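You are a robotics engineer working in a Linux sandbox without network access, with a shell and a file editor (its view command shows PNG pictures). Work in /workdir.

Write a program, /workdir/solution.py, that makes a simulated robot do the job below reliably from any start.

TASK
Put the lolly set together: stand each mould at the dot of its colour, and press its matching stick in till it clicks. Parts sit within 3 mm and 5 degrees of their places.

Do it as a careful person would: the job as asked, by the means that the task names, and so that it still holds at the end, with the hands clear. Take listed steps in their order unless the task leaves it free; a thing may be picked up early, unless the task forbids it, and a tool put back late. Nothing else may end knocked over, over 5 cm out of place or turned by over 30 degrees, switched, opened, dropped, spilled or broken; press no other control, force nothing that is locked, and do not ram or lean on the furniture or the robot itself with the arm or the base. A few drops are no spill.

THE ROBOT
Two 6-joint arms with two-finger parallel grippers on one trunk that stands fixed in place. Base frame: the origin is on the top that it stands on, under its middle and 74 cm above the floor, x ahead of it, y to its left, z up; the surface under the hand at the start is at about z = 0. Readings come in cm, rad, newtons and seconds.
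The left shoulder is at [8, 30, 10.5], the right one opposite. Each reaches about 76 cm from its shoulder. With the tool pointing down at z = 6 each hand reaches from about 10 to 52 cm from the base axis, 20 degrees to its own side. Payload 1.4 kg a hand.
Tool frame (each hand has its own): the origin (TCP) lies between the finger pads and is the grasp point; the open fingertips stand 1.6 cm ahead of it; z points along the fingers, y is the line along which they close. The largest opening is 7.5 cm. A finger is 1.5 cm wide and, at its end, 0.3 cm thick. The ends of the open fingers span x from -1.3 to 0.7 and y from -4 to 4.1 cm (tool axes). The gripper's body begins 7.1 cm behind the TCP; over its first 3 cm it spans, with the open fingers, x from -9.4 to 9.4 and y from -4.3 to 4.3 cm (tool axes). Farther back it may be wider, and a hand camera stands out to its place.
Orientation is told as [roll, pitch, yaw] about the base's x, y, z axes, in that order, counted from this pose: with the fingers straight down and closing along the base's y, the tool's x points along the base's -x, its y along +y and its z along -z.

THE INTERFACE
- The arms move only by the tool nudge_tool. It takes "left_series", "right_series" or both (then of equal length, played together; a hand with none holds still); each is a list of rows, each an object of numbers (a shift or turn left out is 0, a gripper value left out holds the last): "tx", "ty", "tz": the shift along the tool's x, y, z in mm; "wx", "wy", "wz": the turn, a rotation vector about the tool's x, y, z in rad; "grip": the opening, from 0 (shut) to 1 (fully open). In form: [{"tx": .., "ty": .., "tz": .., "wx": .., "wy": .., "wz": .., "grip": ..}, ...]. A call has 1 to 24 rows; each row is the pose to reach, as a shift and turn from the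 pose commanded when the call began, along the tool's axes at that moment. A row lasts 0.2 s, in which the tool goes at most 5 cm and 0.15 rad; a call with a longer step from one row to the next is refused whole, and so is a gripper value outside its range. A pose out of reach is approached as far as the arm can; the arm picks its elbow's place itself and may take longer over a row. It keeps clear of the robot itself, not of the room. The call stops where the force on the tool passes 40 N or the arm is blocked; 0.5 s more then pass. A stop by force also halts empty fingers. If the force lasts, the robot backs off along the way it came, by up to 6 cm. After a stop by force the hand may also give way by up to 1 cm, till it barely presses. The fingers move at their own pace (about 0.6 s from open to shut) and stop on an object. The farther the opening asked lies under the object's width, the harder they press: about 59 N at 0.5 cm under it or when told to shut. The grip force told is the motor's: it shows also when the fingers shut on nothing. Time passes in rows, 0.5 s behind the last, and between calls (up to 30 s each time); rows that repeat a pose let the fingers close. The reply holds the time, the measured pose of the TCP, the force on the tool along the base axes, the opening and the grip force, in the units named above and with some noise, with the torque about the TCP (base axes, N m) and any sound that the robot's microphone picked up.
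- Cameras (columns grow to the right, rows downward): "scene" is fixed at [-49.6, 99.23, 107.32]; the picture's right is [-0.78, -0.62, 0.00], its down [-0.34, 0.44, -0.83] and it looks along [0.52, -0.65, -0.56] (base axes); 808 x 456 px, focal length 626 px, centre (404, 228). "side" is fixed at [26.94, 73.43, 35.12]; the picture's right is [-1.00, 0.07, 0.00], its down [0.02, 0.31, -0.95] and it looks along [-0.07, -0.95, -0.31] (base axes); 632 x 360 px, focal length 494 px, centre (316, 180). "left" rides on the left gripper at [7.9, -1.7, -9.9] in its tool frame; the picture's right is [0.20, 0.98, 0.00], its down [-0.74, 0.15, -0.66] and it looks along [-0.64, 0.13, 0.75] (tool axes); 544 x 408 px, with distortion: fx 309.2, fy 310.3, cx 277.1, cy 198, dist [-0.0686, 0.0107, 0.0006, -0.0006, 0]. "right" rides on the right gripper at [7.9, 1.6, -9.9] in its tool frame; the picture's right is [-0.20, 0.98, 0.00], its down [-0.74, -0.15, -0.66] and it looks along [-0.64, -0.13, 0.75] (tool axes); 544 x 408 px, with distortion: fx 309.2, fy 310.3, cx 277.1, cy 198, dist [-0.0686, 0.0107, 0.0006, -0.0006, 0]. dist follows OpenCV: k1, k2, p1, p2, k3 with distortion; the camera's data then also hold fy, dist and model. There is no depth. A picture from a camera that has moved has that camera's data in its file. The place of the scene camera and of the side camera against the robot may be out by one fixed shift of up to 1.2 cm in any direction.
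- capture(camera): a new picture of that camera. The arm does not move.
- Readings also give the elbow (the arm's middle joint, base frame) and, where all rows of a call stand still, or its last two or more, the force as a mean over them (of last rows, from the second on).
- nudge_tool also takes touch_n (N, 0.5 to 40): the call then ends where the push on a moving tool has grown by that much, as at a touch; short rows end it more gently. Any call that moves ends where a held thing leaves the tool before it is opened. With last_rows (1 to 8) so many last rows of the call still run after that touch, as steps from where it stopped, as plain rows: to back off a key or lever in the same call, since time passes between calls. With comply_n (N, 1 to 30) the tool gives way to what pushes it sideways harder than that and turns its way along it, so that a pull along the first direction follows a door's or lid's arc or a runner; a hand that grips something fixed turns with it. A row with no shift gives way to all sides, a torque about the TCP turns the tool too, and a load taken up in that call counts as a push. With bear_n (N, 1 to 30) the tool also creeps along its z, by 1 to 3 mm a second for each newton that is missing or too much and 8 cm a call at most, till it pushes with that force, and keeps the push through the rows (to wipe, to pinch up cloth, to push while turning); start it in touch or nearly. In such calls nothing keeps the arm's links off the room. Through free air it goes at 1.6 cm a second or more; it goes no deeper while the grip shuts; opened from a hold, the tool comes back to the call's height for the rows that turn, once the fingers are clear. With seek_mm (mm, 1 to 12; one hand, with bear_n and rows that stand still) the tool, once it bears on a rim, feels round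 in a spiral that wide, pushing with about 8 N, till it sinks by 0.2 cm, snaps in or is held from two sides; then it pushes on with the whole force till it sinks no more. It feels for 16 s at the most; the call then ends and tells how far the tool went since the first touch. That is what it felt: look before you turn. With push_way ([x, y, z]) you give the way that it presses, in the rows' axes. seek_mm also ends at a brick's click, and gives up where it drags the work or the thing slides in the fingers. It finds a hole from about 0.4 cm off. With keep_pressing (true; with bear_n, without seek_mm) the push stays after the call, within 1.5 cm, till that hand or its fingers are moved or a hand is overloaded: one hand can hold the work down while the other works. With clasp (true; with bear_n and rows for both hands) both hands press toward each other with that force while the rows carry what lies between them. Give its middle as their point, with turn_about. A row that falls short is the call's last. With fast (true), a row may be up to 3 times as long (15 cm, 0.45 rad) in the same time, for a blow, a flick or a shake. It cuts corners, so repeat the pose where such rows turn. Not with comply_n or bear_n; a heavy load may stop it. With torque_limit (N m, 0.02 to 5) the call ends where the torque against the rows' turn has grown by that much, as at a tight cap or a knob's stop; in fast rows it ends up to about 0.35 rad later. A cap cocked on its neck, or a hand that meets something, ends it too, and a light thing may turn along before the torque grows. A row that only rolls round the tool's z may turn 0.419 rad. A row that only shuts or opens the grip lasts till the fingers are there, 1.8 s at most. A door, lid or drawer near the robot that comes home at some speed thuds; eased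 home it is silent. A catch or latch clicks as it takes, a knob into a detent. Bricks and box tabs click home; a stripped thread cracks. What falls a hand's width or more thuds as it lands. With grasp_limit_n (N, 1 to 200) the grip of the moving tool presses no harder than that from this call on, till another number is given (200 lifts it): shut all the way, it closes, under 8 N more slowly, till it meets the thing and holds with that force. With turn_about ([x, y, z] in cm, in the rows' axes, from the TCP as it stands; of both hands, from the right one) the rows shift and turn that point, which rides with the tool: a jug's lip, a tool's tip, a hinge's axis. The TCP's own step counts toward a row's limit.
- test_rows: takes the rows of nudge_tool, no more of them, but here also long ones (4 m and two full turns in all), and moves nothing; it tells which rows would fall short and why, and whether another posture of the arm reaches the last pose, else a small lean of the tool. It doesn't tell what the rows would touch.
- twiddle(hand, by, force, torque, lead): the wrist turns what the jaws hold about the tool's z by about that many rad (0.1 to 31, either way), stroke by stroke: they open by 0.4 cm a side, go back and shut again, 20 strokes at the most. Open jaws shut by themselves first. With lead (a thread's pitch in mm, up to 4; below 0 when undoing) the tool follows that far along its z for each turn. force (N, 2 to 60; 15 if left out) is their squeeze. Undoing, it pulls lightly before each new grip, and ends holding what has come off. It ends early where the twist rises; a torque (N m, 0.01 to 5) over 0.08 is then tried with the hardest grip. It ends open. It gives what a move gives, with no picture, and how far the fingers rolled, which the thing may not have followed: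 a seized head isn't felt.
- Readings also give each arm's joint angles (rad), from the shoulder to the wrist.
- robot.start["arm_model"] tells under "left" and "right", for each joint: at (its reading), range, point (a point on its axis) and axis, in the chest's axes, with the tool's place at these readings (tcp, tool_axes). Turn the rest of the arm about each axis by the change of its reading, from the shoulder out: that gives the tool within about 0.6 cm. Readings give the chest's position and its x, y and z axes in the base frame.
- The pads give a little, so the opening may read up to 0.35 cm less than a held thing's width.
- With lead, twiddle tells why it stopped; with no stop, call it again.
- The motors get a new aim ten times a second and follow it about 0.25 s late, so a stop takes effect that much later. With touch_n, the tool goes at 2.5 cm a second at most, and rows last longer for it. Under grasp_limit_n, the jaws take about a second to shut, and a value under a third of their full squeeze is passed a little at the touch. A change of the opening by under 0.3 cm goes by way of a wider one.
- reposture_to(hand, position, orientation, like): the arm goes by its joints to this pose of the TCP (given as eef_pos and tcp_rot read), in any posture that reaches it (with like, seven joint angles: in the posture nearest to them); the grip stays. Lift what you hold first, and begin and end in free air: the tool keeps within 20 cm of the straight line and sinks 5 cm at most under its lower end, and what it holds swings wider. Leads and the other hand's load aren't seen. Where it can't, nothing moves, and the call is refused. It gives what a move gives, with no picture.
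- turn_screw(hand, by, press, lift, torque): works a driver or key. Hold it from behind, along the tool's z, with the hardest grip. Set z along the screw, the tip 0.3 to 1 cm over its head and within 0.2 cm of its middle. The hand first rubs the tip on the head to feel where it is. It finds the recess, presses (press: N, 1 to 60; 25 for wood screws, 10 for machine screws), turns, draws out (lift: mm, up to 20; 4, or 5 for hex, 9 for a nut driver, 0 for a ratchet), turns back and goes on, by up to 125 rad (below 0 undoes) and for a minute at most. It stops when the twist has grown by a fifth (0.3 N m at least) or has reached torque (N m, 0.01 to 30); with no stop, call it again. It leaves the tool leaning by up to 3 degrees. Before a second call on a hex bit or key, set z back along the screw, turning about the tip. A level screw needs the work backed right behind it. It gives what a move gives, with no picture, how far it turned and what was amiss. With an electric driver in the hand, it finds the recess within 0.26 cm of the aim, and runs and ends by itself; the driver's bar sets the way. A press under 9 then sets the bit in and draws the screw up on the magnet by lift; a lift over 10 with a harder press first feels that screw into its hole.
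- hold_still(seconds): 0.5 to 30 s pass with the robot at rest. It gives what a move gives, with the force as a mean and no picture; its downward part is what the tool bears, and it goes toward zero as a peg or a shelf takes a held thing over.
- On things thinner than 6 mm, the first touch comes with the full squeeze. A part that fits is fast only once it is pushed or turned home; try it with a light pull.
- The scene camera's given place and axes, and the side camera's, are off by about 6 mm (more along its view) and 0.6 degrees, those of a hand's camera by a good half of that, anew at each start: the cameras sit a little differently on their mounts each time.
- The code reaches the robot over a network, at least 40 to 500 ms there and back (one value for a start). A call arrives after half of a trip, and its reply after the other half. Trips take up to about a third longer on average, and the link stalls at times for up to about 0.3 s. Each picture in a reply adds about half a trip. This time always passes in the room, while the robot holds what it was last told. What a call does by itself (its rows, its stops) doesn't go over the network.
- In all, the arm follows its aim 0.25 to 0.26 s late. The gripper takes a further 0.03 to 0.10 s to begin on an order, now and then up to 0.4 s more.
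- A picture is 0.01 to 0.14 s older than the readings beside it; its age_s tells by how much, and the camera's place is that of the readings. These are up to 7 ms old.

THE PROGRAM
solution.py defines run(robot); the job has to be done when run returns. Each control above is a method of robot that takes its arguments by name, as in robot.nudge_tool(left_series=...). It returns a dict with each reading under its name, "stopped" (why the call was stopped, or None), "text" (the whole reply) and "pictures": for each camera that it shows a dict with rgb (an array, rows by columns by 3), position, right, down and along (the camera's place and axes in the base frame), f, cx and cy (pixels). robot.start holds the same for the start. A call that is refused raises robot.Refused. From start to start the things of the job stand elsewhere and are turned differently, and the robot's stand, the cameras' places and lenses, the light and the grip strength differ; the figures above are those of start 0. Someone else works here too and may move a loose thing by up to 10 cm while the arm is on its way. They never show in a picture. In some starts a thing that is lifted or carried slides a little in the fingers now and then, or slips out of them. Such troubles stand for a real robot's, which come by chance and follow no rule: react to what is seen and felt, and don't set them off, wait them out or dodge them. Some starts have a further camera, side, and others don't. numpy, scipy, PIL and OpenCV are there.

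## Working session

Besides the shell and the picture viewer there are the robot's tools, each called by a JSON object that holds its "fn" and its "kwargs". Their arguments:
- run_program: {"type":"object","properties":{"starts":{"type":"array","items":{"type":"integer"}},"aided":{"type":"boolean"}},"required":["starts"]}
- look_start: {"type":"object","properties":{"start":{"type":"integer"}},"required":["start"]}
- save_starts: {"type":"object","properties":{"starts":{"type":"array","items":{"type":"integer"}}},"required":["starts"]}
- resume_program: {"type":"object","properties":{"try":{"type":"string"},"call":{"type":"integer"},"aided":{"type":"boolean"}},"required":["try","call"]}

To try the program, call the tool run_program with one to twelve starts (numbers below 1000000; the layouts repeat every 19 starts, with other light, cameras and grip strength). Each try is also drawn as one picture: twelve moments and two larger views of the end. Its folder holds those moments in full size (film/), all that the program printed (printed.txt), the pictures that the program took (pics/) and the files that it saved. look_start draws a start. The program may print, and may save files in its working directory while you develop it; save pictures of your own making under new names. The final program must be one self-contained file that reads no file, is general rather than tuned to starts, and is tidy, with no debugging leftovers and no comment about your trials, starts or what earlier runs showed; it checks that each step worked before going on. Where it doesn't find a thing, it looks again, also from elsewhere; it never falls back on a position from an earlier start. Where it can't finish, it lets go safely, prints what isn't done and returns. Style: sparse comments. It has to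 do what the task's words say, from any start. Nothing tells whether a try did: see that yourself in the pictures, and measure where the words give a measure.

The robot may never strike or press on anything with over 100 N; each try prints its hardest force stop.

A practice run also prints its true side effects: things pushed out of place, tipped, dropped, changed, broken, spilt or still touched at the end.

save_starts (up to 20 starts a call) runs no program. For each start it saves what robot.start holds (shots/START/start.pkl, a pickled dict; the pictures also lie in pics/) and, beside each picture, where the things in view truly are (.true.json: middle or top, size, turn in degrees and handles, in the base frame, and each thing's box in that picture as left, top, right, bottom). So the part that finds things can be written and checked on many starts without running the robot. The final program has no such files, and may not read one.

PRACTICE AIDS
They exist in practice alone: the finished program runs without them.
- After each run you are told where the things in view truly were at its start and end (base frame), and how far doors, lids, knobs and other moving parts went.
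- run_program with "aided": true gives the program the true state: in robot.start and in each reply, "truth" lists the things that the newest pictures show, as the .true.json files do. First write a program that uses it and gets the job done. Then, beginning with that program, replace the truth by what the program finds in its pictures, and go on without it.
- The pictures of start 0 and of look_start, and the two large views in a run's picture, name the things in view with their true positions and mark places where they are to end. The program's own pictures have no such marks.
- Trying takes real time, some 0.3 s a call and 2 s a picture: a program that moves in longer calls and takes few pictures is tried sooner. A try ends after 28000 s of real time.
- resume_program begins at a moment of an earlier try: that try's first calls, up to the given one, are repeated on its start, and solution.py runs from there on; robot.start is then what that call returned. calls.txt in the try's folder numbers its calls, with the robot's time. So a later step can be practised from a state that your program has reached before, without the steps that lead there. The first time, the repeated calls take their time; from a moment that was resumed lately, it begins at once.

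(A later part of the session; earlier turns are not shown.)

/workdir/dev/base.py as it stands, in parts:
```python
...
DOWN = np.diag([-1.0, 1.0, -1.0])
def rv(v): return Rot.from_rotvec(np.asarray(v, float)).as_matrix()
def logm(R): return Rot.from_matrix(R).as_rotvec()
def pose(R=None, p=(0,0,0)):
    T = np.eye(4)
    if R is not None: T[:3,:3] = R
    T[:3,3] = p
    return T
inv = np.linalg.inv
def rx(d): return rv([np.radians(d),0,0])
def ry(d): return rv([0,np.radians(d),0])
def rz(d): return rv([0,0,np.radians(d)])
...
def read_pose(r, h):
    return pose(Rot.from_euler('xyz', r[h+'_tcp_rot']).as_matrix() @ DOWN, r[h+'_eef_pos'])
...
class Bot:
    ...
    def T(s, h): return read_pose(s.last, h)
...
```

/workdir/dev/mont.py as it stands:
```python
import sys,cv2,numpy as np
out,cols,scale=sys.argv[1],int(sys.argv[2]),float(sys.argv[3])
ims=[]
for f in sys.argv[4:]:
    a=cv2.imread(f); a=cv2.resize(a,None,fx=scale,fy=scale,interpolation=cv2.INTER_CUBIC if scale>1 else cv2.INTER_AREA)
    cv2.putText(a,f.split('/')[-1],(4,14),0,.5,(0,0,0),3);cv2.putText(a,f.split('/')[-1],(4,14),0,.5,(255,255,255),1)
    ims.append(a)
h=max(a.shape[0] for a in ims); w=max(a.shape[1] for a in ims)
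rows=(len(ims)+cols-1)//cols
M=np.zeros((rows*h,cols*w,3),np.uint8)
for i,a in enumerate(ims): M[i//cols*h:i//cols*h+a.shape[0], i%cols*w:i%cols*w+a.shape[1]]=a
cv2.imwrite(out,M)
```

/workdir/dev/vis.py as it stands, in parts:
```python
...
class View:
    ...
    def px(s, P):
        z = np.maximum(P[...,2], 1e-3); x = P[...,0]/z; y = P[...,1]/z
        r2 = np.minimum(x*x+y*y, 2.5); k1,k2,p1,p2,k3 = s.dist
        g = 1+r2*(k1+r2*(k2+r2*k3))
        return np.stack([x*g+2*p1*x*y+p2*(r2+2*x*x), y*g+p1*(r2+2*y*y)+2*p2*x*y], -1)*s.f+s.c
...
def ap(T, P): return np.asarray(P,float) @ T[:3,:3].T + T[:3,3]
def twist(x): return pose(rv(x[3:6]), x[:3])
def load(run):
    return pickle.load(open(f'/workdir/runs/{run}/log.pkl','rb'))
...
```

```bash
cd /workdir; cat runs/007_start4/printed.txt | cut -c1-250 | head -20; cd dev; python3 mont.py ../v/a.png 5 0.7 $(ls ../runs/007_start4/pics/*_{right,left}.png | grep -v /000_ | sort)
```

```text
right [ 20. -50.  18.] err [-0.05  -0.13  -0.47   0.642  0.46   0.072] F [-0.9, -0.5, -1.1] 7.52 0.1
right [ 24. -25.  19.] err [-0.33   0.03  -0.21  -0.033  0.602  0.198] F [-2.1, -1.3, -0.5] 4.49 0.3
left [37.409 10.389 12.   ] err [ 0.061  0.211  0.15   0.211 -0.077  0.388] F [1.3, -1.2, 0.7] 7.52 0.1
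left [37.409 10.389  7.   ] err [ 0.201  0.101  0.44  -0.068 -0.549  0.35 ] F [0.8, -0.6, 1.1] 7.52 0.1
left [37.409 10.389  2.7  ] err [ 0.291  0.031  0.58  -0.063 -0.494  0.22 ] F [0.2, 0.5, 1.4] 7.52 0.0
left grip [ 0.171  0.011  0.46   0.017 -0.28   0.275] [0.1, -0.3, 1.3] 4.29 51.7
left [37.409 10.389 10.   ] err [-0.069  0.211 -0.55   0.835  0.974  0.213] F [-0.8, -0.3, -1.5] 4.29 51.5
left [28.     3.587 14.821] err [ 0.15   0.143 -0.111  0.782  0.19   0.4  ] F [2.5, -0.4, 1.2] 4.29 51.4
right [28.    -9.7   23.392] err [ 0.11  -0.17   0.178 -0.513 -0.686 -0.29 ] F [-0.6, -0.9, 0.8] 4.49 0.0
right [23.    -6.423 21.097] err [ 0.13  -0.077  0.083  0.233  0.172  0.286] F [1.6, 0.4, 1.7] 4.49 0.0
right [28.    -4.785 19.95 ] err [-0.37  -0.095 -0.2   -0.398  0.573  0.117] F [-4.3, 0.0, -2.5] 4.49 0.1
right [28.    -1.509 17.656] err [-0.07  -0.151  0.484  0.521 -0.514  0.289] F [0.5, -0.5, 0.6] 4.49 0.1
right grip [ 0.04  -0.361 -0.186 -0.799 -0.11  -0.631] [-1.2, -1.3, 0.5] 2.47 51.4
left grip [ 0.14   0.253 -0.091  0.781  0.265  0.485] [0.6, -0.5, 0.1] 7.46 0.1
left [28.     9.469 17.145] err [ 0.19  -0.009 -0.525  0.776  0.713  0.248] F [0.6, -0.1, -2.2] 7.46 0.0
left [30. 18. 16.] err [-0.07  -0.16  -0.06  -0.18   0.234 -0.062] F [-0.9, 0.3, -1.1] 7.46 0.1
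right [31.89  -5.582 17.   ] err [-0.09  -0.078  0.05   0.443 -0.062 -0.479] F [-2.3, -2.4, 0.9] 2.47 52.1
right [31.89  -5.582 15.   ] err [-0.05  -0.028  0.42   0.651 -0.328 -0.436] F [0.1, 0.2, 2.3] 2.47 52.2
right [31.89  -5.582 12.   ] err [-0.08  -0.008  3.28   3.339 -3.256 -0.103] F [0.3, -0.5, 15.1] 2.47 52.2
right [31.89  -5.582  9.   ] err [-0.39  -0.288  5.8    4.657 -4.045 -0.434] F [1.2, -1.6, 27.6] 2.47 52.2
```

View /workdir/v/a.png

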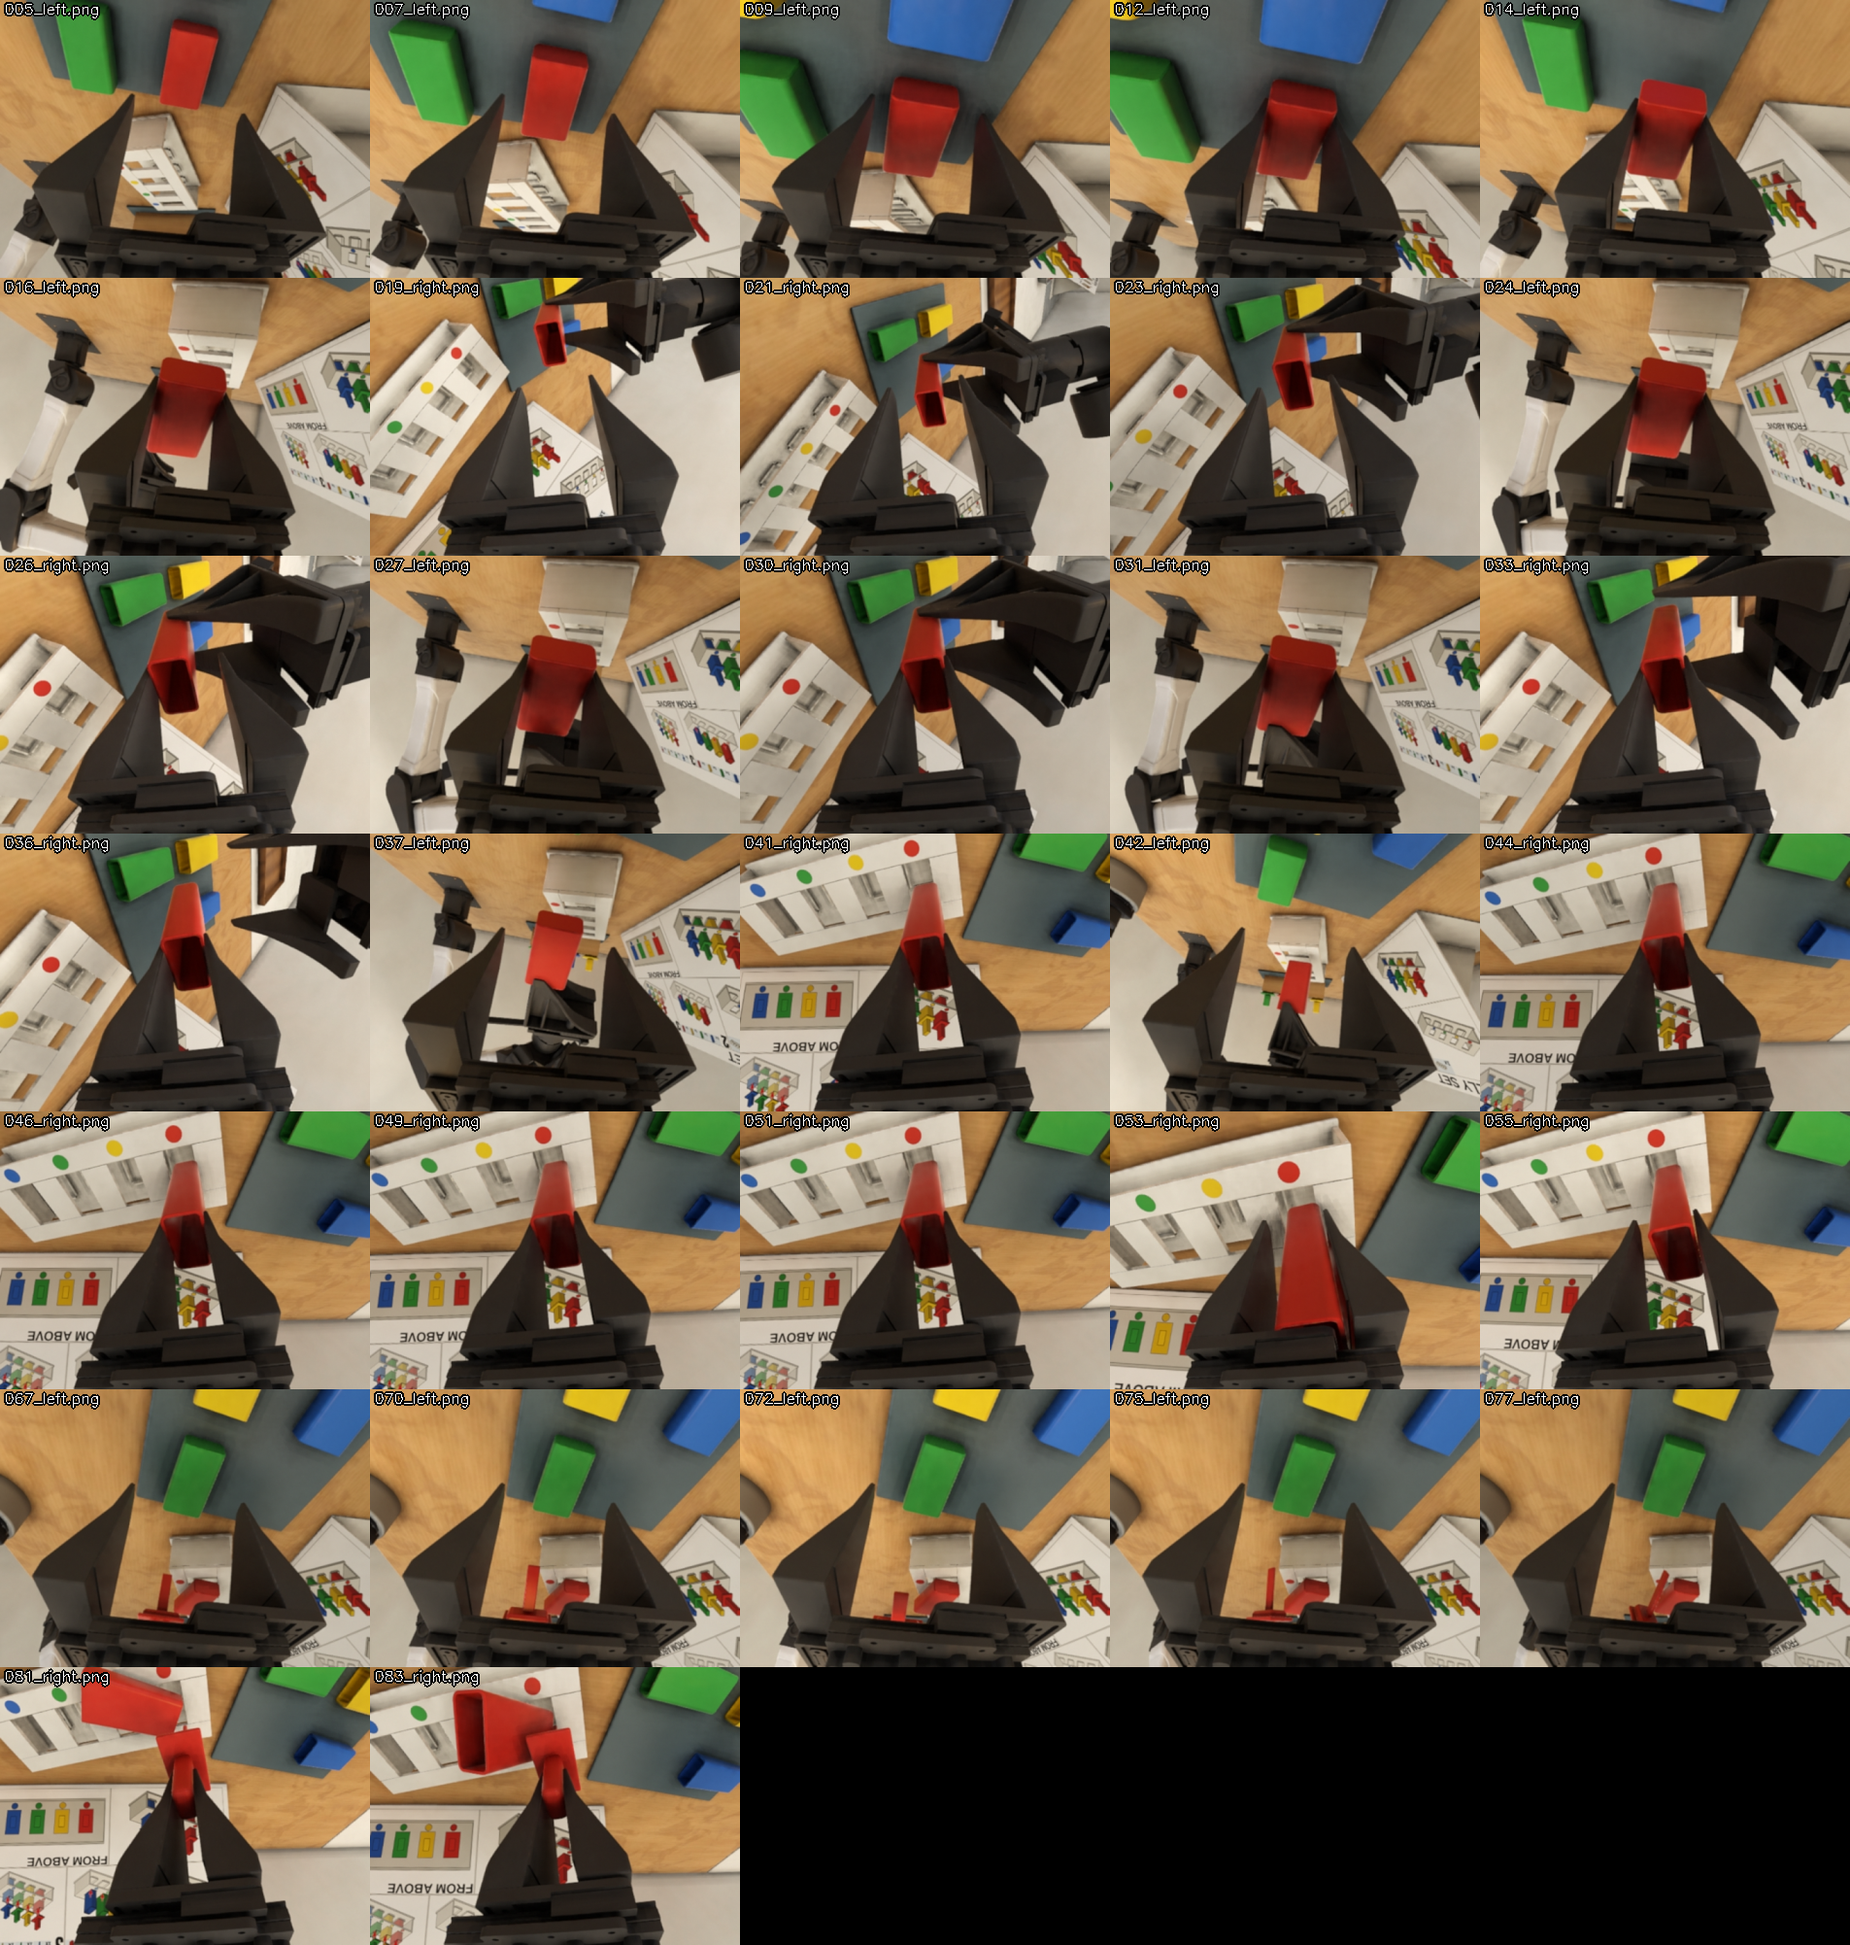

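```bash
cd /workdir; python3 -c "
import cv2,numpy as np
d='runs/007_start4/pics/'
def c(f,x,y,w=160,h=180,s=3.2): return cv2.resize((255*(cv2.imread(d+f)[y:y+h,x:x+w]/255.)**.8).astype(np.uint8),None,fx=s,fy=s,interpolation=cv2.INTER_CUBIC)
cv2.imwrite('v/a.png',np.vstack([np.hstack([c('014_left.png',200,100),c('044_right.png',200,60),c('083_right.png',110,10)]),np.hstack([c('070_left.png',170,200),c('077_left.png',170,200),c('081_right.png',200,70)])]))
"
```

```text
(no output)
```

View /workdir/v/a.png

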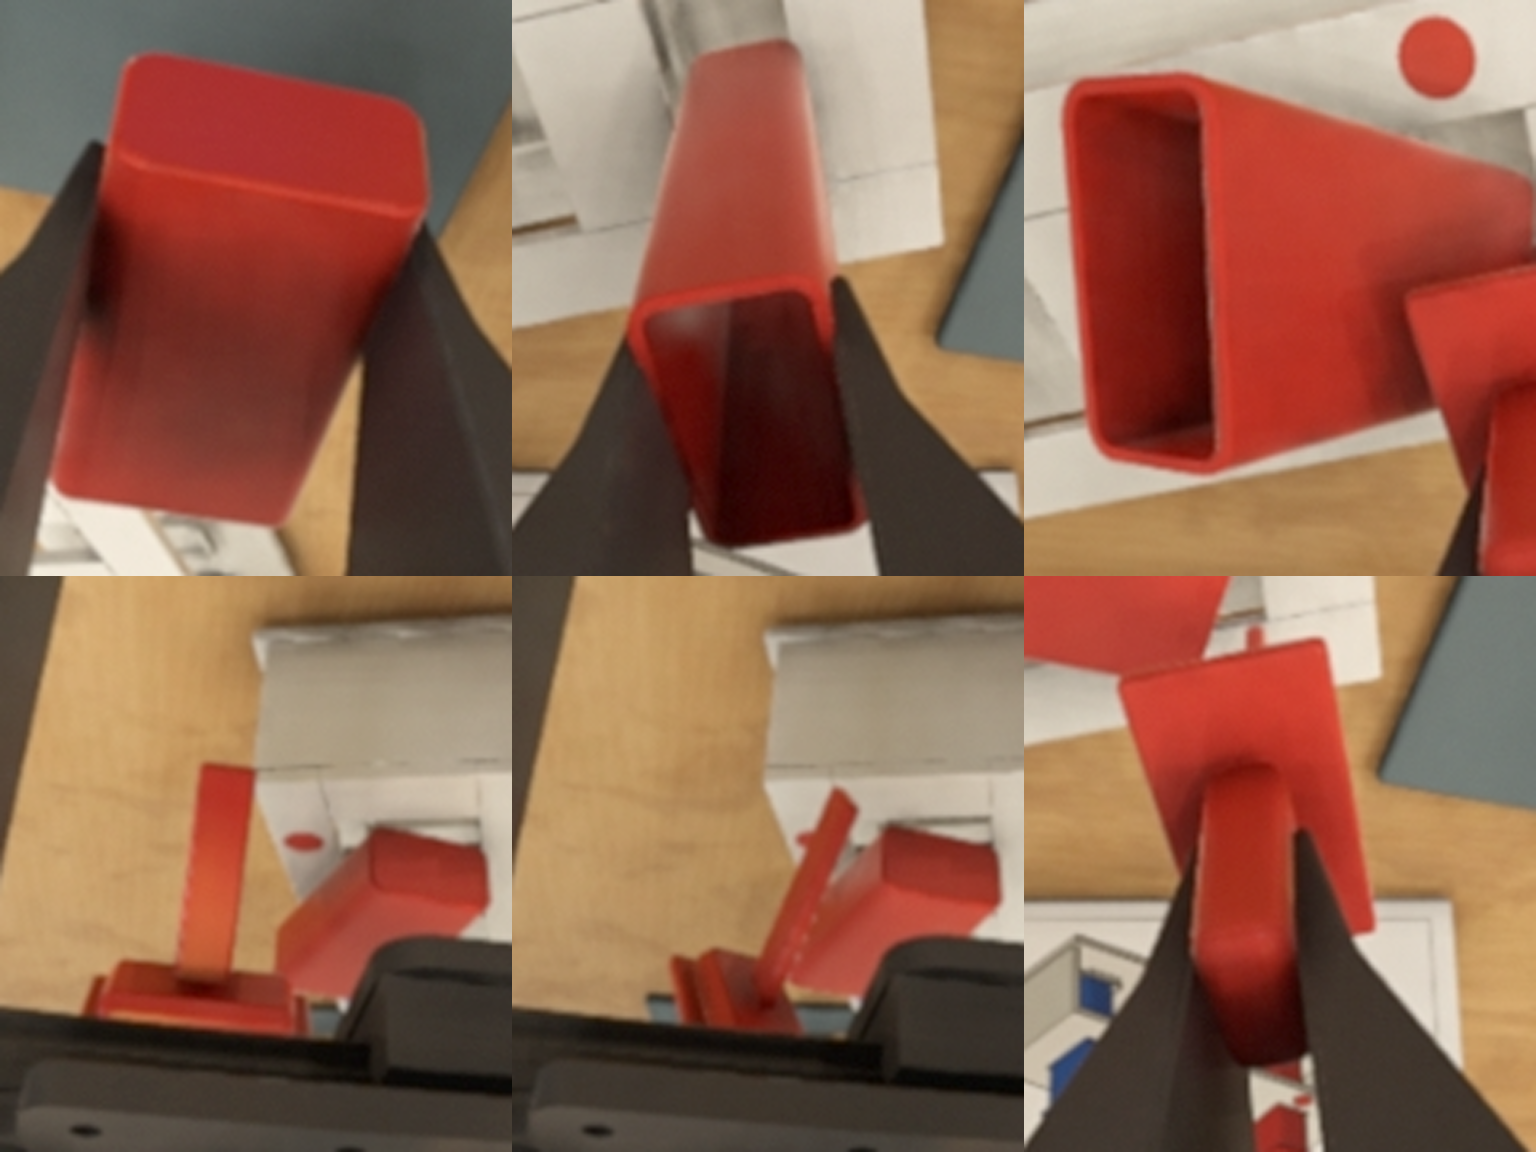

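```bash
cd /workdir/dev; cat > core.py <<'EOF'
from vis import *
COLOURS = ('red', 'yellow', 'green', 'blue')
HUES = {'red': (-25, 15, 0.38), 'yellow': (40, 68, 0.66), 'green': (85, 165, 0.38), 'blue': (200, 250, 0.48)}
def colour_masks(rgb):
    hsv = cv2.cvtColor(cv2.GaussianBlur(rgb.astype(np.float32) / 255, (0, 0), 0.7), cv2.COLOR_RGB2HSV)
    h, s, v = hsv[..., 0], hsv[..., 1], hsv[..., 2]
    return {c: ((h - lo) % 360 < hi - lo) & (s > sat) & (s * v > 0.09) for c, (lo, hi, sat) in HUES.items()}
def ring(w, d, z, r=0.0, n=4):
    if r == 0:
        return np.array([[w/2, d/2, z], [-w/2, d/2, z], [-w/2, -d/2, z], [w/2, -d/2, z]])
    pts = []
    for k, (sx, sy) in enumerate(((1, 1), (-1, 1), (-1, -1), (1, -1))):
        for a in np.radians(90 * k + np.linspace(0, 90, n)):
            pts.append([sx * (w/2 - r) + r * np.cos(a), sy * (d/2 - r) + r * np.sin(a), z])
    return np.array(pts)
def flat(P): return P[:, :2] / np.maximum(P[:, 2:], 1e-2)
def hull(P):
    return cv2.convexHull(flat(P).astype(np.float32), clockwise=False, returnPoints=False)[:, 0]
def outline(view, parts, gap=3.0):
    """parts in camera frame -> (a, b, t) into the stacked vertices"""
    hulls = [hull(P) for P in parts]
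    A, B, S, base = [], [], [], 0
    for i, (P, H) in enumerate(zip(parts, hulls)):
        xy = flat(P)[H] * view.f
        seg = np.linalg.norm(np.roll(xy, -1, 0) - xy, axis=1)
        run = np.r_[0, np.cumsum(seg)]
        at = np.arange(gap / 2, run[-1], max(gap, run[-1]/400))
        k = np.searchsorted(run, at) - 1
        a, b, t = H[k], np.roll(H, -1)[k], (at - run[k]) / seg[k]
        q = flat(P[a] * (1 - t[:, None]) + P[b] * t[:, None]) * view.f
        keep = np.ones(len(q), bool)
        for j, (Q, G) in enumerate(zip(parts, hulls)):
            if j != i:
                g = flat(Q)[G] * view.f
                e = np.roll(g, -1, 0) - g
                n = np.c_[e[:, 1], -e[:, 0]] / (np.linalg.norm(e, axis=1)[:, None]+1e-9)
                keep &= (q @ n.T - (g * n).sum(1)).max(1) > 1.0
        A.append(a[keep] + base); B.append(b[keep] + base); S.append(t[keep]); base += len(P)
    return np.concatenate(A), np.concatenate(B), np.concatenate(S)
def normals(view, P, D):
    uv = view.px(P)
    e = view.px(P + 1e-3 * D) - uv
    return uv, np.c_[e[:, 1], -e[:, 0]] / (np.linalg.norm(e, axis=1)[:, None] + 1e-12)
def grab(img, uv):
    return cv2.remap(img, uv[..., 0].astype(np.float32), uv[..., 1].astype(np.float32), cv2.INTER_LINEAR, borderMode=cv2.BORDER_REPLICATE)
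def find_edges(view, uv, n, reach, mask=None, sign=1):
    t = np.arange(-reach - 3, reach + 3.01, 0.5)
    at = uv[:, None] + t[None, :, None] * n[:, None]
    side = np.c_[-n[:, 1], n[:, 0]][:, None]
    prof = sum(grab(view.img, at + k * side) for k in (-1, 0, 1)) / 3
    step = prof[:, :-3] - prof[:, 3:]
    tm = (t[:-3] + t[3:]) / 2
    if mask is None:
        g = np.maximum(sign * step.mean(2), 0); gate = 1
    else:
        g = np.linalg.norm(step, axis=2)/1.7
        m = grab(mask.astype(np.float32), at)
        m = np.pad(m, ((0,0),(4,4)), mode='edge')
        gate = np.maximum(m[:, 0:-11], m[:, 2:-9]) * (1 - m[:, 10:-1])
    peak = np.zeros_like(g, bool); peak[:, 2:-2] = (g[:, 2:-2] >= g[:, 1:-3]) & (g[:, 2:-2] > g[:, 3:-1])
    score = np.sqrt(g) * gate * peak * np.exp(-0.5 * (tm / reach) ** 2) * (np.abs(tm) <= reach+.5)
    k = np.clip(score.argmax(1), 2, len(tm) - 3); i = np.arange(len(k))
    a, b, c = g[i, k - 2], g[i, k], g[i, k + 2]
    off = tm[k] + np.clip(0.5 * (a - c) / np.minimum(a - 2 * b + c, -1e-6), -.5, .5)
    ok = (score[i, k] > 1.5) & (b > 7)
    return off, ok
def fill(view, parts, grow=0, out=None):
    m = np.zeros((view.h, view.w), np.uint8) if out is None else out
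    for P in parts:
        if P[:,2].min() < 0.5: continue
        H = P[hull(P)]
        t = np.linspace(0, 1, 4, endpoint=False)[None, :, None]
        L = (H[:, None] * (1 - t) + np.roll(H, -1, 0)[:, None] * t).reshape(-1, 3)
        cv2.fillPoly(m, [np.round(np.clip(view.px(L), -3000, 3000) * 8).astype(np.int32)], 1, cv2.LINE_8, 3)
    return cv2.dilate(m, np.ones((2 * grow + 1,) * 2, np.uint8)) if grow else m
def clear(view, uv, hidden, edge=4):
    u = np.round(uv).astype(int)
    ok = (u[:, 0] >= edge) & (u[:, 0] < view.w - edge) & (u[:, 1] >= edge) & (u[:, 1] < view.h - edge)
    if hidden is not None: ok[ok] = hidden[u[ok, 1], u[ok, 0]] == 0
    return ok
def show_outline(v, parts, s=3, img=None, col=(255,0,255)):
    a = img if img is not None else cv2.resize(v.rgb[...,::-1], None, fx=s, fy=s, interpolation=cv2.INTER_CUBIC)
    A,B,t = outline(v, parts, 2); V=np.vstack(parts); P=V[A]*(1-t[:,None])+V[B]*t[:,None]
    for u in (v.px(P)+.5)*s-.5:
        if abs(u).max()<5000: cv2.circle(a,(int(round(u[0])),int(round(u[1]))),0 if s<3 else 1,col,-1)
    return a
MOUNT = {'left': pose(rv(np.radians([-34.33,-27.98,74.70])), [7.88,-1.65,-9.85]), 'right': pose(rv(np.radians([-29.5,-36.28,96.80])), [7.90,1.66,-10.07])}
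EOF
cat > fing.py <<'EOF'
from core import *
import glob
Z=[1.6,0.2,-1.2,-3.2,-5.2,-6.2]
def fingers(g,w):
    g=g.reshape(-1,5); parts=[]
    for s in (1,-1):
        R=[np.array([[xf,s*(w/2+yi),z],[xf,s*(w/2+yo),z],[xb,s*(w/2+yi+.25),z],[xb,s*(w/2+yi),z]]) for z,xf,xb,yi,yo in g]
        parts+=[np.vstack(R[i:i+2]) for i in range(len(R)-1)]
    return parts
g0=np.array([[1.6,.6,-.6,0,.25],[.2,.75,-1.6,.02,.55],[-1.2,.9,-2.6,.05,.95],[-3.2,1.1,-4.6,.1,1.8],[-5.2,1.3,-7.5,.15,2.5],[-6.2,1.4,-9,.15,2.5]])
data=[]
for s in (1,2):
    for d in load(f'004_start{s}'):
        if d['tag']=='finger': data.append(((s,d['h']),View(d['pictures'][d['h']]),max(d[d['h']+'_gripper_width'],0)))
for s in range(19):
    d=pickle.load(open(f'../shots/{s}/start.pkl','rb'))
    for h in ('left','right'): data.append(((s,h),View(d['pictures'][h]),7.5))
if __name__=='__main__':
    ims=[]
    for i in (0,1,7,11):
        k,v,w=data[i]; ims.append(show_outline(v,[ap(inv(MOUNT[k[1]]),P) for P in fingers(g0,w)],1.5))
    cv2.imwrite('../v/a.png',np.vstack([np.hstack(ims[:2]),np.hstack(ims[2:])]))
EOF
python3 fing.py
```

```text
(no output)
```

View /workdir/v/a.png

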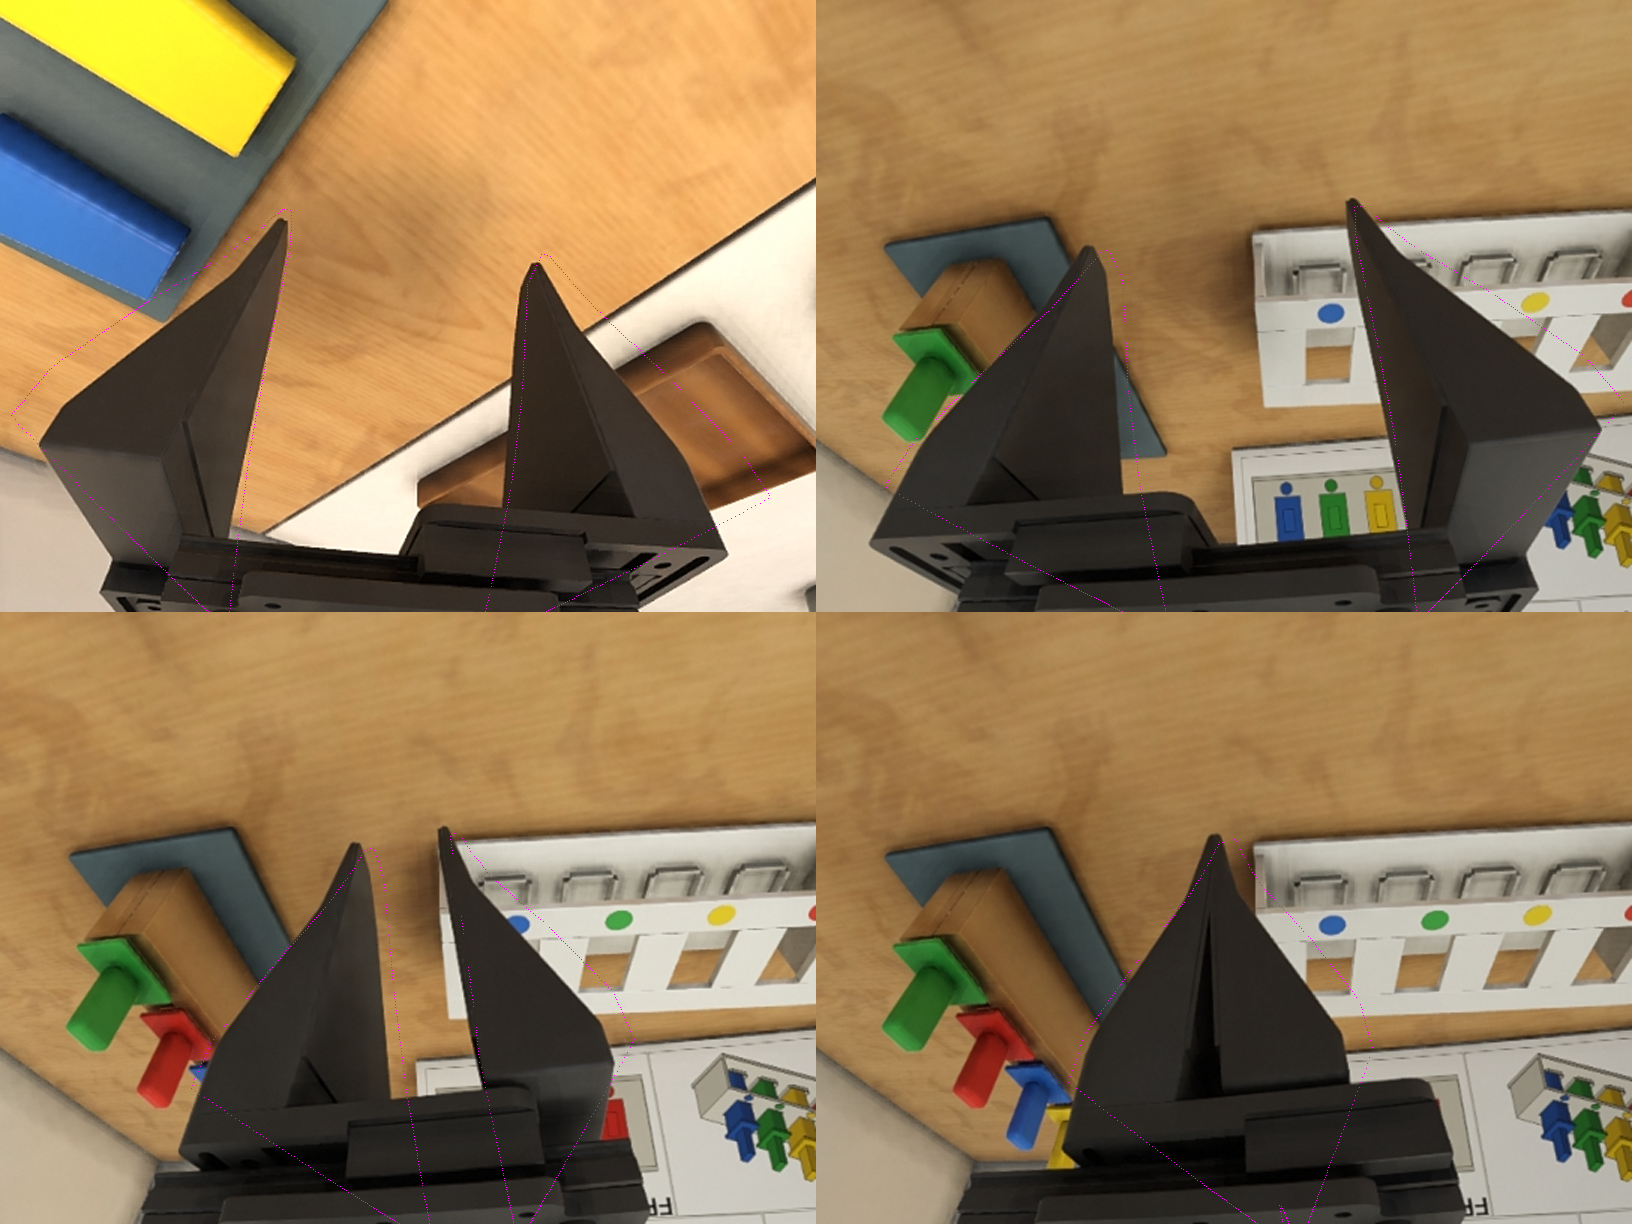

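```bash
cd /workdir/dev; cat > fing2.py <<'EOF'
from fing import *
from scipy.sparse import lil_matrix
keys=sorted({k for k,_,_ in data}); ng=g0.size
dark=[]
for k,v,w in data:
    f=cv2.GaussianBlur(v.img,(0,0),.7); dark.append((f.max(2)<95)&(f[...,0]>f[...,2]-4)&(np.ptp(f,axis=2)<30))
x=np.r_[g0.ravel(),np.zeros(6*len(keys))]
def verts(x,k,w):
    j=keys.index(k); M=pose(None,x[ng+6*j:ng+6*j+3])@MOUNT[k[1]]@pose(rv(x[ng+6*j+3:ng+6*j+6]))
    return [ap(inv(M),P) for P in fingers(x[:ng],w)]
for reach in (16,12,8,5,3,2,2):
    obs=[]
    for (k,v,w),m in zip(data,dark):
        parts=verts(x,k,w); A,B,t=outline(v,parts,4); V=np.vstack(parts)
        uv,n=normals(v,V[A]*(1-t[:,None])+V[B]*t[:,None],V[B]-V[A])
        off,ok=find_edges(v,uv,n,reach,m); ok&=clear(v,uv,None)&(uv[:,1]<300)
        Vt=np.vstack(fingers(x[:ng],w)); ok&=(Vt[A,2]*(1-t)+Vt[B,2]*t)>-5.9
        obs.append((A[ok],B[ok],t[ok,None],(uv+off[:,None]*n)[ok],n[ok]))
    def res(x):
        r=[]
        for (k,v,w),(A,B,t,q,n) in zip(data,obs):
            V=np.vstack(verts(x,k,w)); r.append(((v.px(V[A]*(1-t)+V[B]*t)-q)*n).sum(1))
        return np.concatenate(r)
    for it in range(3):
        r=res(x); J=np.zeros((len(r),len(x)))
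        for i in range(ng):
            d=x.copy(); d[i]+=1e-4; J[:,i]=(res(d)-r)/1e-4
        own=np.concatenate([np.full(len(o[0]),keys.index(k)) for (k,_,_),o in zip(data,obs)])
        for i in range(6):
            d=x.copy(); d[ng+i::6]+=1e-5; J[np.arange(len(r)),ng+6*own+i]=(res(d)-r)/1e-5
        W=0.3/(1+(r/(0.3*reach))**2)
        sg=np.tile([.4,.5,1,.3,.6],6); sg[0]=.02; sg[1]=.1
        sig=np.r_[sg,np.tile([.25,.25,.25,.005,.005,.005],len(keys))]
        x0=np.r_[g0.ravel(),np.zeros(6*len(keys))]
        x=x-np.linalg.solve(J.T@(J*W[:,None])+np.diag(sig**-2),J.T@(W*r)+(x-x0)/sig**2)
    print(reach,len(r),np.median(np.abs(r)))
print(repr(np.round(x[:ng].reshape(-1,5),2)))
o=x[ng:].reshape(-1,6)
for h in ('left','right'):
    oo=o[[k[1]==h for k in keys]]; print(h,oo.mean(0)*[1,1,1,57,57,57],oo.std(0)*[1,1,1,57,57,57])
print([(k,np.round(a*[1,1,1,57,57,57],2)) for k,a in zip(keys,o) if k[0]==4])
ims=[]
for i in (0,1,7,11):
    k,v,w=data[i]; ims.append(show_outline(v,verts(x,k,w),1.5)[100:520])
cv2.imwrite('../v/a.png',np.vstack([np.hstack(ims[:2]),np.hstack(ims[2:])]))
EOF
time python3 fing2.py
```

```text
16 7620 0.3566910891308473
12 9401 0.21168625501501567
8 9294 0.14517501034433505
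5 9281 0.14154995038407278
3 9207 0.13391564047584906
2 9062 0.131835245095989
2 9014 0.13177271953867348
array([[ 1.59,  0.64, -0.44,  0.02,  0.29],
       [ 0.23,  0.67, -1.65,  0.01,  0.51],
       [-1.17,  0.68, -2.92,  0.09,  0.76],
       [-3.31,  0.69, -4.83,  0.22,  1.63],
       [-5.38,  0.66, -7.5 ,  0.34,  2.53],
       [-6.26,  0.67, -9.  ,  0.27,  2.52]])
left [ 0.047  0.087 -0.116 -0.013  0.013 -0.036] [0.317 0.147 0.319 0.099 0.101 0.212]
right [-0.031  0.025  0.204  0.021  0.018 -0.082] [0.315 0.201 0.298 0.114 0.11  0.178]
[((4, 'left'), array([ 0.44, -0.05, -0.8 , -0.03,  0.07,  0.01])), ((4, 'right'), array([ 0.06,  0.17, -0.14, -0.02,  0.01, -0.03]))]
real	0m22.845s
user	0m24.922s
sys	0m0.276s
```

View /workdir/v/a.png

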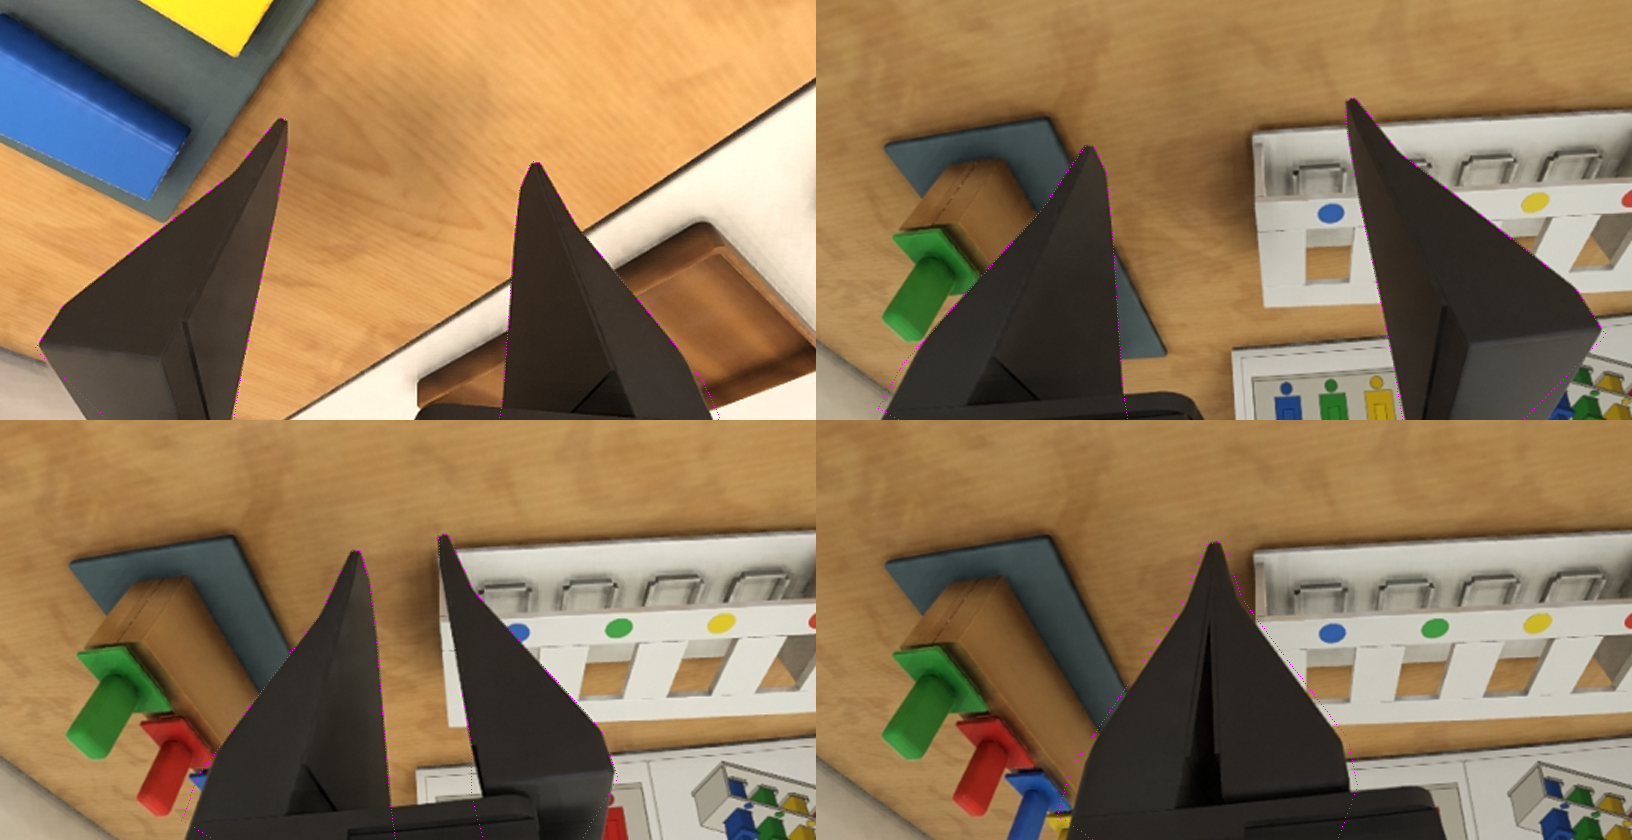

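```bash
cd /workdir/dev; cat >> core.py <<'EOF'
FINGER = [(1.6, 0.64, -0.44, 0.02, 0.29), (0.23, 0.67, -1.65, 0.01, 0.51), (-1.17, 0.68, -2.92, 0.09, 0.76),
          (-3.31, 0.69, -4.83, 0.22, 1.63), (-5.38, 0.66, -7.5, 0.34, 2.53), (-6.26, 0.67, -9.0, 0.27, 2.52)]
def finger_parts(w):
    parts = []
    for s in (1, -1):
        R = [np.array([[xf, s*(w/2+yi), z], [xf, s*(w/2+yo), z], [xb, s*(w/2+yi+.25), z], [xb, s*(w/2+yi), z]]) for z, xf, xb, yi, yo in FINGER]
        parts += [np.vstack(R[i:i+2]) for i in range(len(R)-1)]
    return parts
def palm(w):
    return np.vstack([ring(6.0, max(w+5.4, 9), z)+[-2.25,0,0] for z in (-6.0, -8.0)])
def silhouette(view, parts, T):
    A, B, t = outline(view, [ap(T, P) for P in parts])
    V = np.vstack(parts)
    return V[A] * (1 - t[:, None]) + V[B] * t[:, None], V[B] - V[A], (A,B,t[:,None])
def solve(view, T, T0, sigma, P, q, n, scale):
    for _ in range(3):
        C = ap(T, P); uv = view.px(C)
        r = ((uv - q) * n).sum(1)
        G = np.stack([((view.px(C + 1e-4 * T[:3, k]) - uv) * n).sum(1) / 1e-4 for k in range(3)], 1)
        J = np.c_[G, np.cross(P, G)]
        W = 0.5 / (1 + (r / scale) ** 2) ** 2
        D = inv(T0) @ T
        e = np.r_[D[:3, 3], logm(D[:3, :3])]
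        H = J.T @ (J * W[:, None]) + np.diag(sigma ** -2.0)
        T = T @ twist(-np.linalg.solve(H, J.T @ (W * r) + e / sigma ** 2))
    return T, ((view.px(ap(T, P)) - q) * n).sum(1), H
def fit(view, edges, T0, sigma, hidden=None, reaches=(12, 8, 5, 3, 2), T=None):
    sigma = np.array(sigma, float); sigma[3:] = np.radians(sigma[3:])
    T = T0 if T is None else T
    for reach in reaches:
        P, D, mask, idx = edges(T)
        uv, n = normals(view, ap(T, P), D @ T[:3, :3].T)
        vis = clear(view, uv, hidden)
        if vis.sum() < 12: return T, 0, None
        P, uv, n = P[vis], uv[vis], n[vis]
        off, ok = find_edges(view, uv, n, reach, mask)
        q = uv + off[:, None] * n
        T, r, H = solve(view, T, T0, sigma, P[ok], q[ok], n[ok], 0.7 * reach)
    return T, (np.abs(r) < 1.0).sum() / vis.sum(), dict(r=r,H=H,P=P[ok],q=q[ok],n=n[ok],sel=np.flatnonzero(vis)[ok],idx=idx)
def calibrate(view, hand, w):
    f = cv2.GaussianBlur(view.img, (0, 0), .7)
    dark = (f.max(2) < 95) & (f[..., 0] > f[..., 2] - 4) & (np.ptp(f, axis=2) < 30)
    parts = finger_parts(w)
    def edges(T):
        P, D, i = silhouette(view, parts, T); k = (P[:, 2] > -5.3) & (view.px(ap(T,P))[:,1] < 300)
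        return P[k], D[k], dark, None
    T, good, _ = fit(view, edges, inv(MOUNT[hand]), [.35, .35, .35, .3, .3, .3], None, (24, 16, 10, 6, 3, 2))
    return inv(T), good
def hand_mask(view, mount, w, grow=2):
    return fill(view, [ap(inv(mount), P) for P in finger_parts(w) + [palm(w)]], grow)
def shape_fit(items, make, g, sg, rounds=4):
    """items: (view, mask, hidden, T, sigma); make(g) -> parts"""
    g=np.array(g,float); g0=g.copy(); Ts=[it[3] for it in items]
    for rd in range(rounds):
        parts=make(g); obs=[]
        for i,(v,m,hid,T0,sig) in enumerate(items):
            def edges(T):
                P,D,ix=silhouette(v,parts,T); return P,D,m,ix
            Ts[i],good,o=fit(v,edges,T0,sig,hid,(14,10,6,4,3) if rd==0 else (3,2),Ts[i]); obs.append(o); o['good']=good
        def res(x):
            V=np.vstack(make(x[:len(g)])); r=[]
            for i,(it,o) in enumerate(zip(items,obs)):
                A,B,t=[a[o['sel']] for a in o['idx']]; T=Ts[i]@twist(x[len(g)+6*i:len(g)+6*i+6])
                r.append(((it[0].px(ap(T,V[A]*(1-t)+V[B]*t))-o['q'])*o['n']).sum(1))
                D=inv(it[3])@T; r.append(np.r_[D[:3,3],np.degrees(logm(D[:3,:3]))]/it[4]*.5)
            return np.r_[np.concatenate(r),(x[:len(g)]-g0)/sg*.5]
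        s=least_squares(res,np.r_[g,np.zeros(6*len(items))],loss='cauchy',f_scale=.7,max_nfev=15)
        g=s.x[:len(g)]; Ts=[T@twist(s.x[len(g)+6*i:len(g)+6*i+6]) for i,T in enumerate(Ts)]
        print(g,np.median(np.abs(s.fun)),np.round([o['good'] for o in obs],2))
    return g,Ts
def crops(items,Ts,parts,out,s=3,size=(170,200),cols=4):
    ims=[]
    for it,T in zip(items,Ts):
        v=it[0]; ps=[ap(T,P) for P in parts]; a=show_outline(v,ps,s,col=(255,255,0)); c=v.px(np.vstack(ps)); c=(c.min(0)+c.max(0))/2
        ims.append(cv2.getRectSubPix(a,(size[0]*s,size[1]*s),tuple(map(float,c*s))))
    while len(ims)%cols: ims.append(ims[0]*0)
    cv2.imwrite(out,np.vstack([np.hstack(ims[i:i+cols]) for i in range(0,len(ims),cols)]))
EOF
cat > mg.py <<'EOF'
from core import *
st=pickle.load(open('../shots/4/start.pkl','rb'))
MT={}
for h in ('left','right'):
    MT[h],g=calibrate(View(st['pictures'][h]),h,7.5); print(h,MT[h][:3,3],g)
def tpose(t):
    c=np.array(t['centre'],float)
    if 'mould' in t['name']: return pose(rz(t['yaw'])@ry(90)@rz(90),c)@pose(None,[0,0,4.4])
    if 'stick' in t['name']: return pose(rz(t['yaw']+90),[c[0],c[1],7.7])
    return pose(rz(t['yaw']+90),[c[0],c[1],0])
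def caps(run): return [d for d in load(run) if d['tag']=='cap' and d['h'] in ('left','right')]
def item(d,col,Tw,sig,tool_frame=False):
    h=d['h']; v=View(d['pictures'][h]); C=read_pose(d,h)@MT[h]
    return (v,colour_masks(v.rgb)[col],hand_mask(v,MT[h],d[h+'_gripper_width']),inv(MT[h] if tool_frame else C)@Tw,np.array(sig,float))
tr={t['name']:t for t in st['truth']} if 'truth' in st else {t['name']:t for t in load('007_start4')[0]['truth']}
L=caps('007_start4'); K=caps('003_start4') if 0 else None
if __name__=='__main__':
    lying=[.6,.3,.6,2,5,2]; free=[.6,.6,.6,5,5,5]
    items=[item(L[i],c,tpose(tr[c+' lolly mould']),lying) for i,c in ((0,'red'),(1,'red'),(2,'red'),(1,'green'),(4,'green'),(15,'green'),(25,'green'),(18,'blue'))]
    Lt=pose(rx(-90) @ rz(-90)@ry(-15)@DOWN, [0,0.9,-6.4])
    items+=[item(L[i],'red',inv(Lt),free,True) for i in (4,5)]
    items+=[item(L[i],'red',inv(pose(DOWN,[.4,0,-.6])),free,True) for i in (15,17)]
    make=lambda g:[np.vstack([ring(g[4],g[5],0,g[2]),ring(g[0],g[1],-8.8,g[3])])]
    g,Ts=shape_fit(items,make,[4.1,2.1,.35,.35,4.8,2.6],np.array([.3,.3,.2,.2,.02,.02]))
    crops(items,Ts,make(g),'../v/a.png',2,(200,210))
    for i in (8,9): print(np.round(inv(MT['left']@Ts[i]),2))
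    for i in (10,11): print(np.round(inv(MT['right']@Ts[i]),2))
EOF
time python3 mg.py
```

```text
left [  8.301  -1.703 -10.674] 0.8701923076923077
right [  7.943   1.838 -10.214] 0.8847926267281107
[4.172 2.344 0.479 0.513 4.842 2.61 ] 0.15255129534564635 [0.91 0.86 0.85 0.54 0.6  0.98 0.92 1.   0.97 0.98 0.8  0.83]
[4.17  2.366 0.491 0.521 4.843 2.618] 0.15033958651664797 [0.95 0.9  0.94 0.58 0.62 0.99 0.9  1.   1.   0.99 0.94 0.8 ]
[4.182 2.395 0.501 0.524 4.852 2.625] 0.15434270267902445 [0.97 0.88 0.94 0.59 0.63 0.99 0.9  1.   1.   0.99 0.96 0.63]
[4.19  2.396 0.51  0.527 4.861 2.704] 0.153569559289412 [0.97 0.89 0.93 0.6  0.64 1.   0.91 1.   1.   0.99 0.98 0.61]
[[-0.01  1.    0.   -0.01]
 [-0.22  0.   -0.98  1.07]
 [-0.98 -0.01  0.22 -7.2 ]
 [ 0.    0.    0.    1.  ]]
[[-0.01  1.   -0.01 -0.01]
 [-0.21 -0.01 -0.98  1.17]
 [-0.98 -0.01  0.21 -7.3 ]
 [ 0.    0.    0.    1.  ]]
[[-1.   -0.02  0.01 -0.55]
 [-0.02  1.    0.01 -0.13]
 [-0.01  0.01 -1.    0.2 ]
 [ 0.    0.    0.    1.  ]]
[[-1.   -0.05 -0.01 -0.31]
 [-0.05  1.    0.   -0.25]
 [ 0.01  0.   -1.    0.  ]
 [ 0.    0.    0.    1.  ]]
real	0m12.509s
user	0m14.352s
sys	0m0.236s
```

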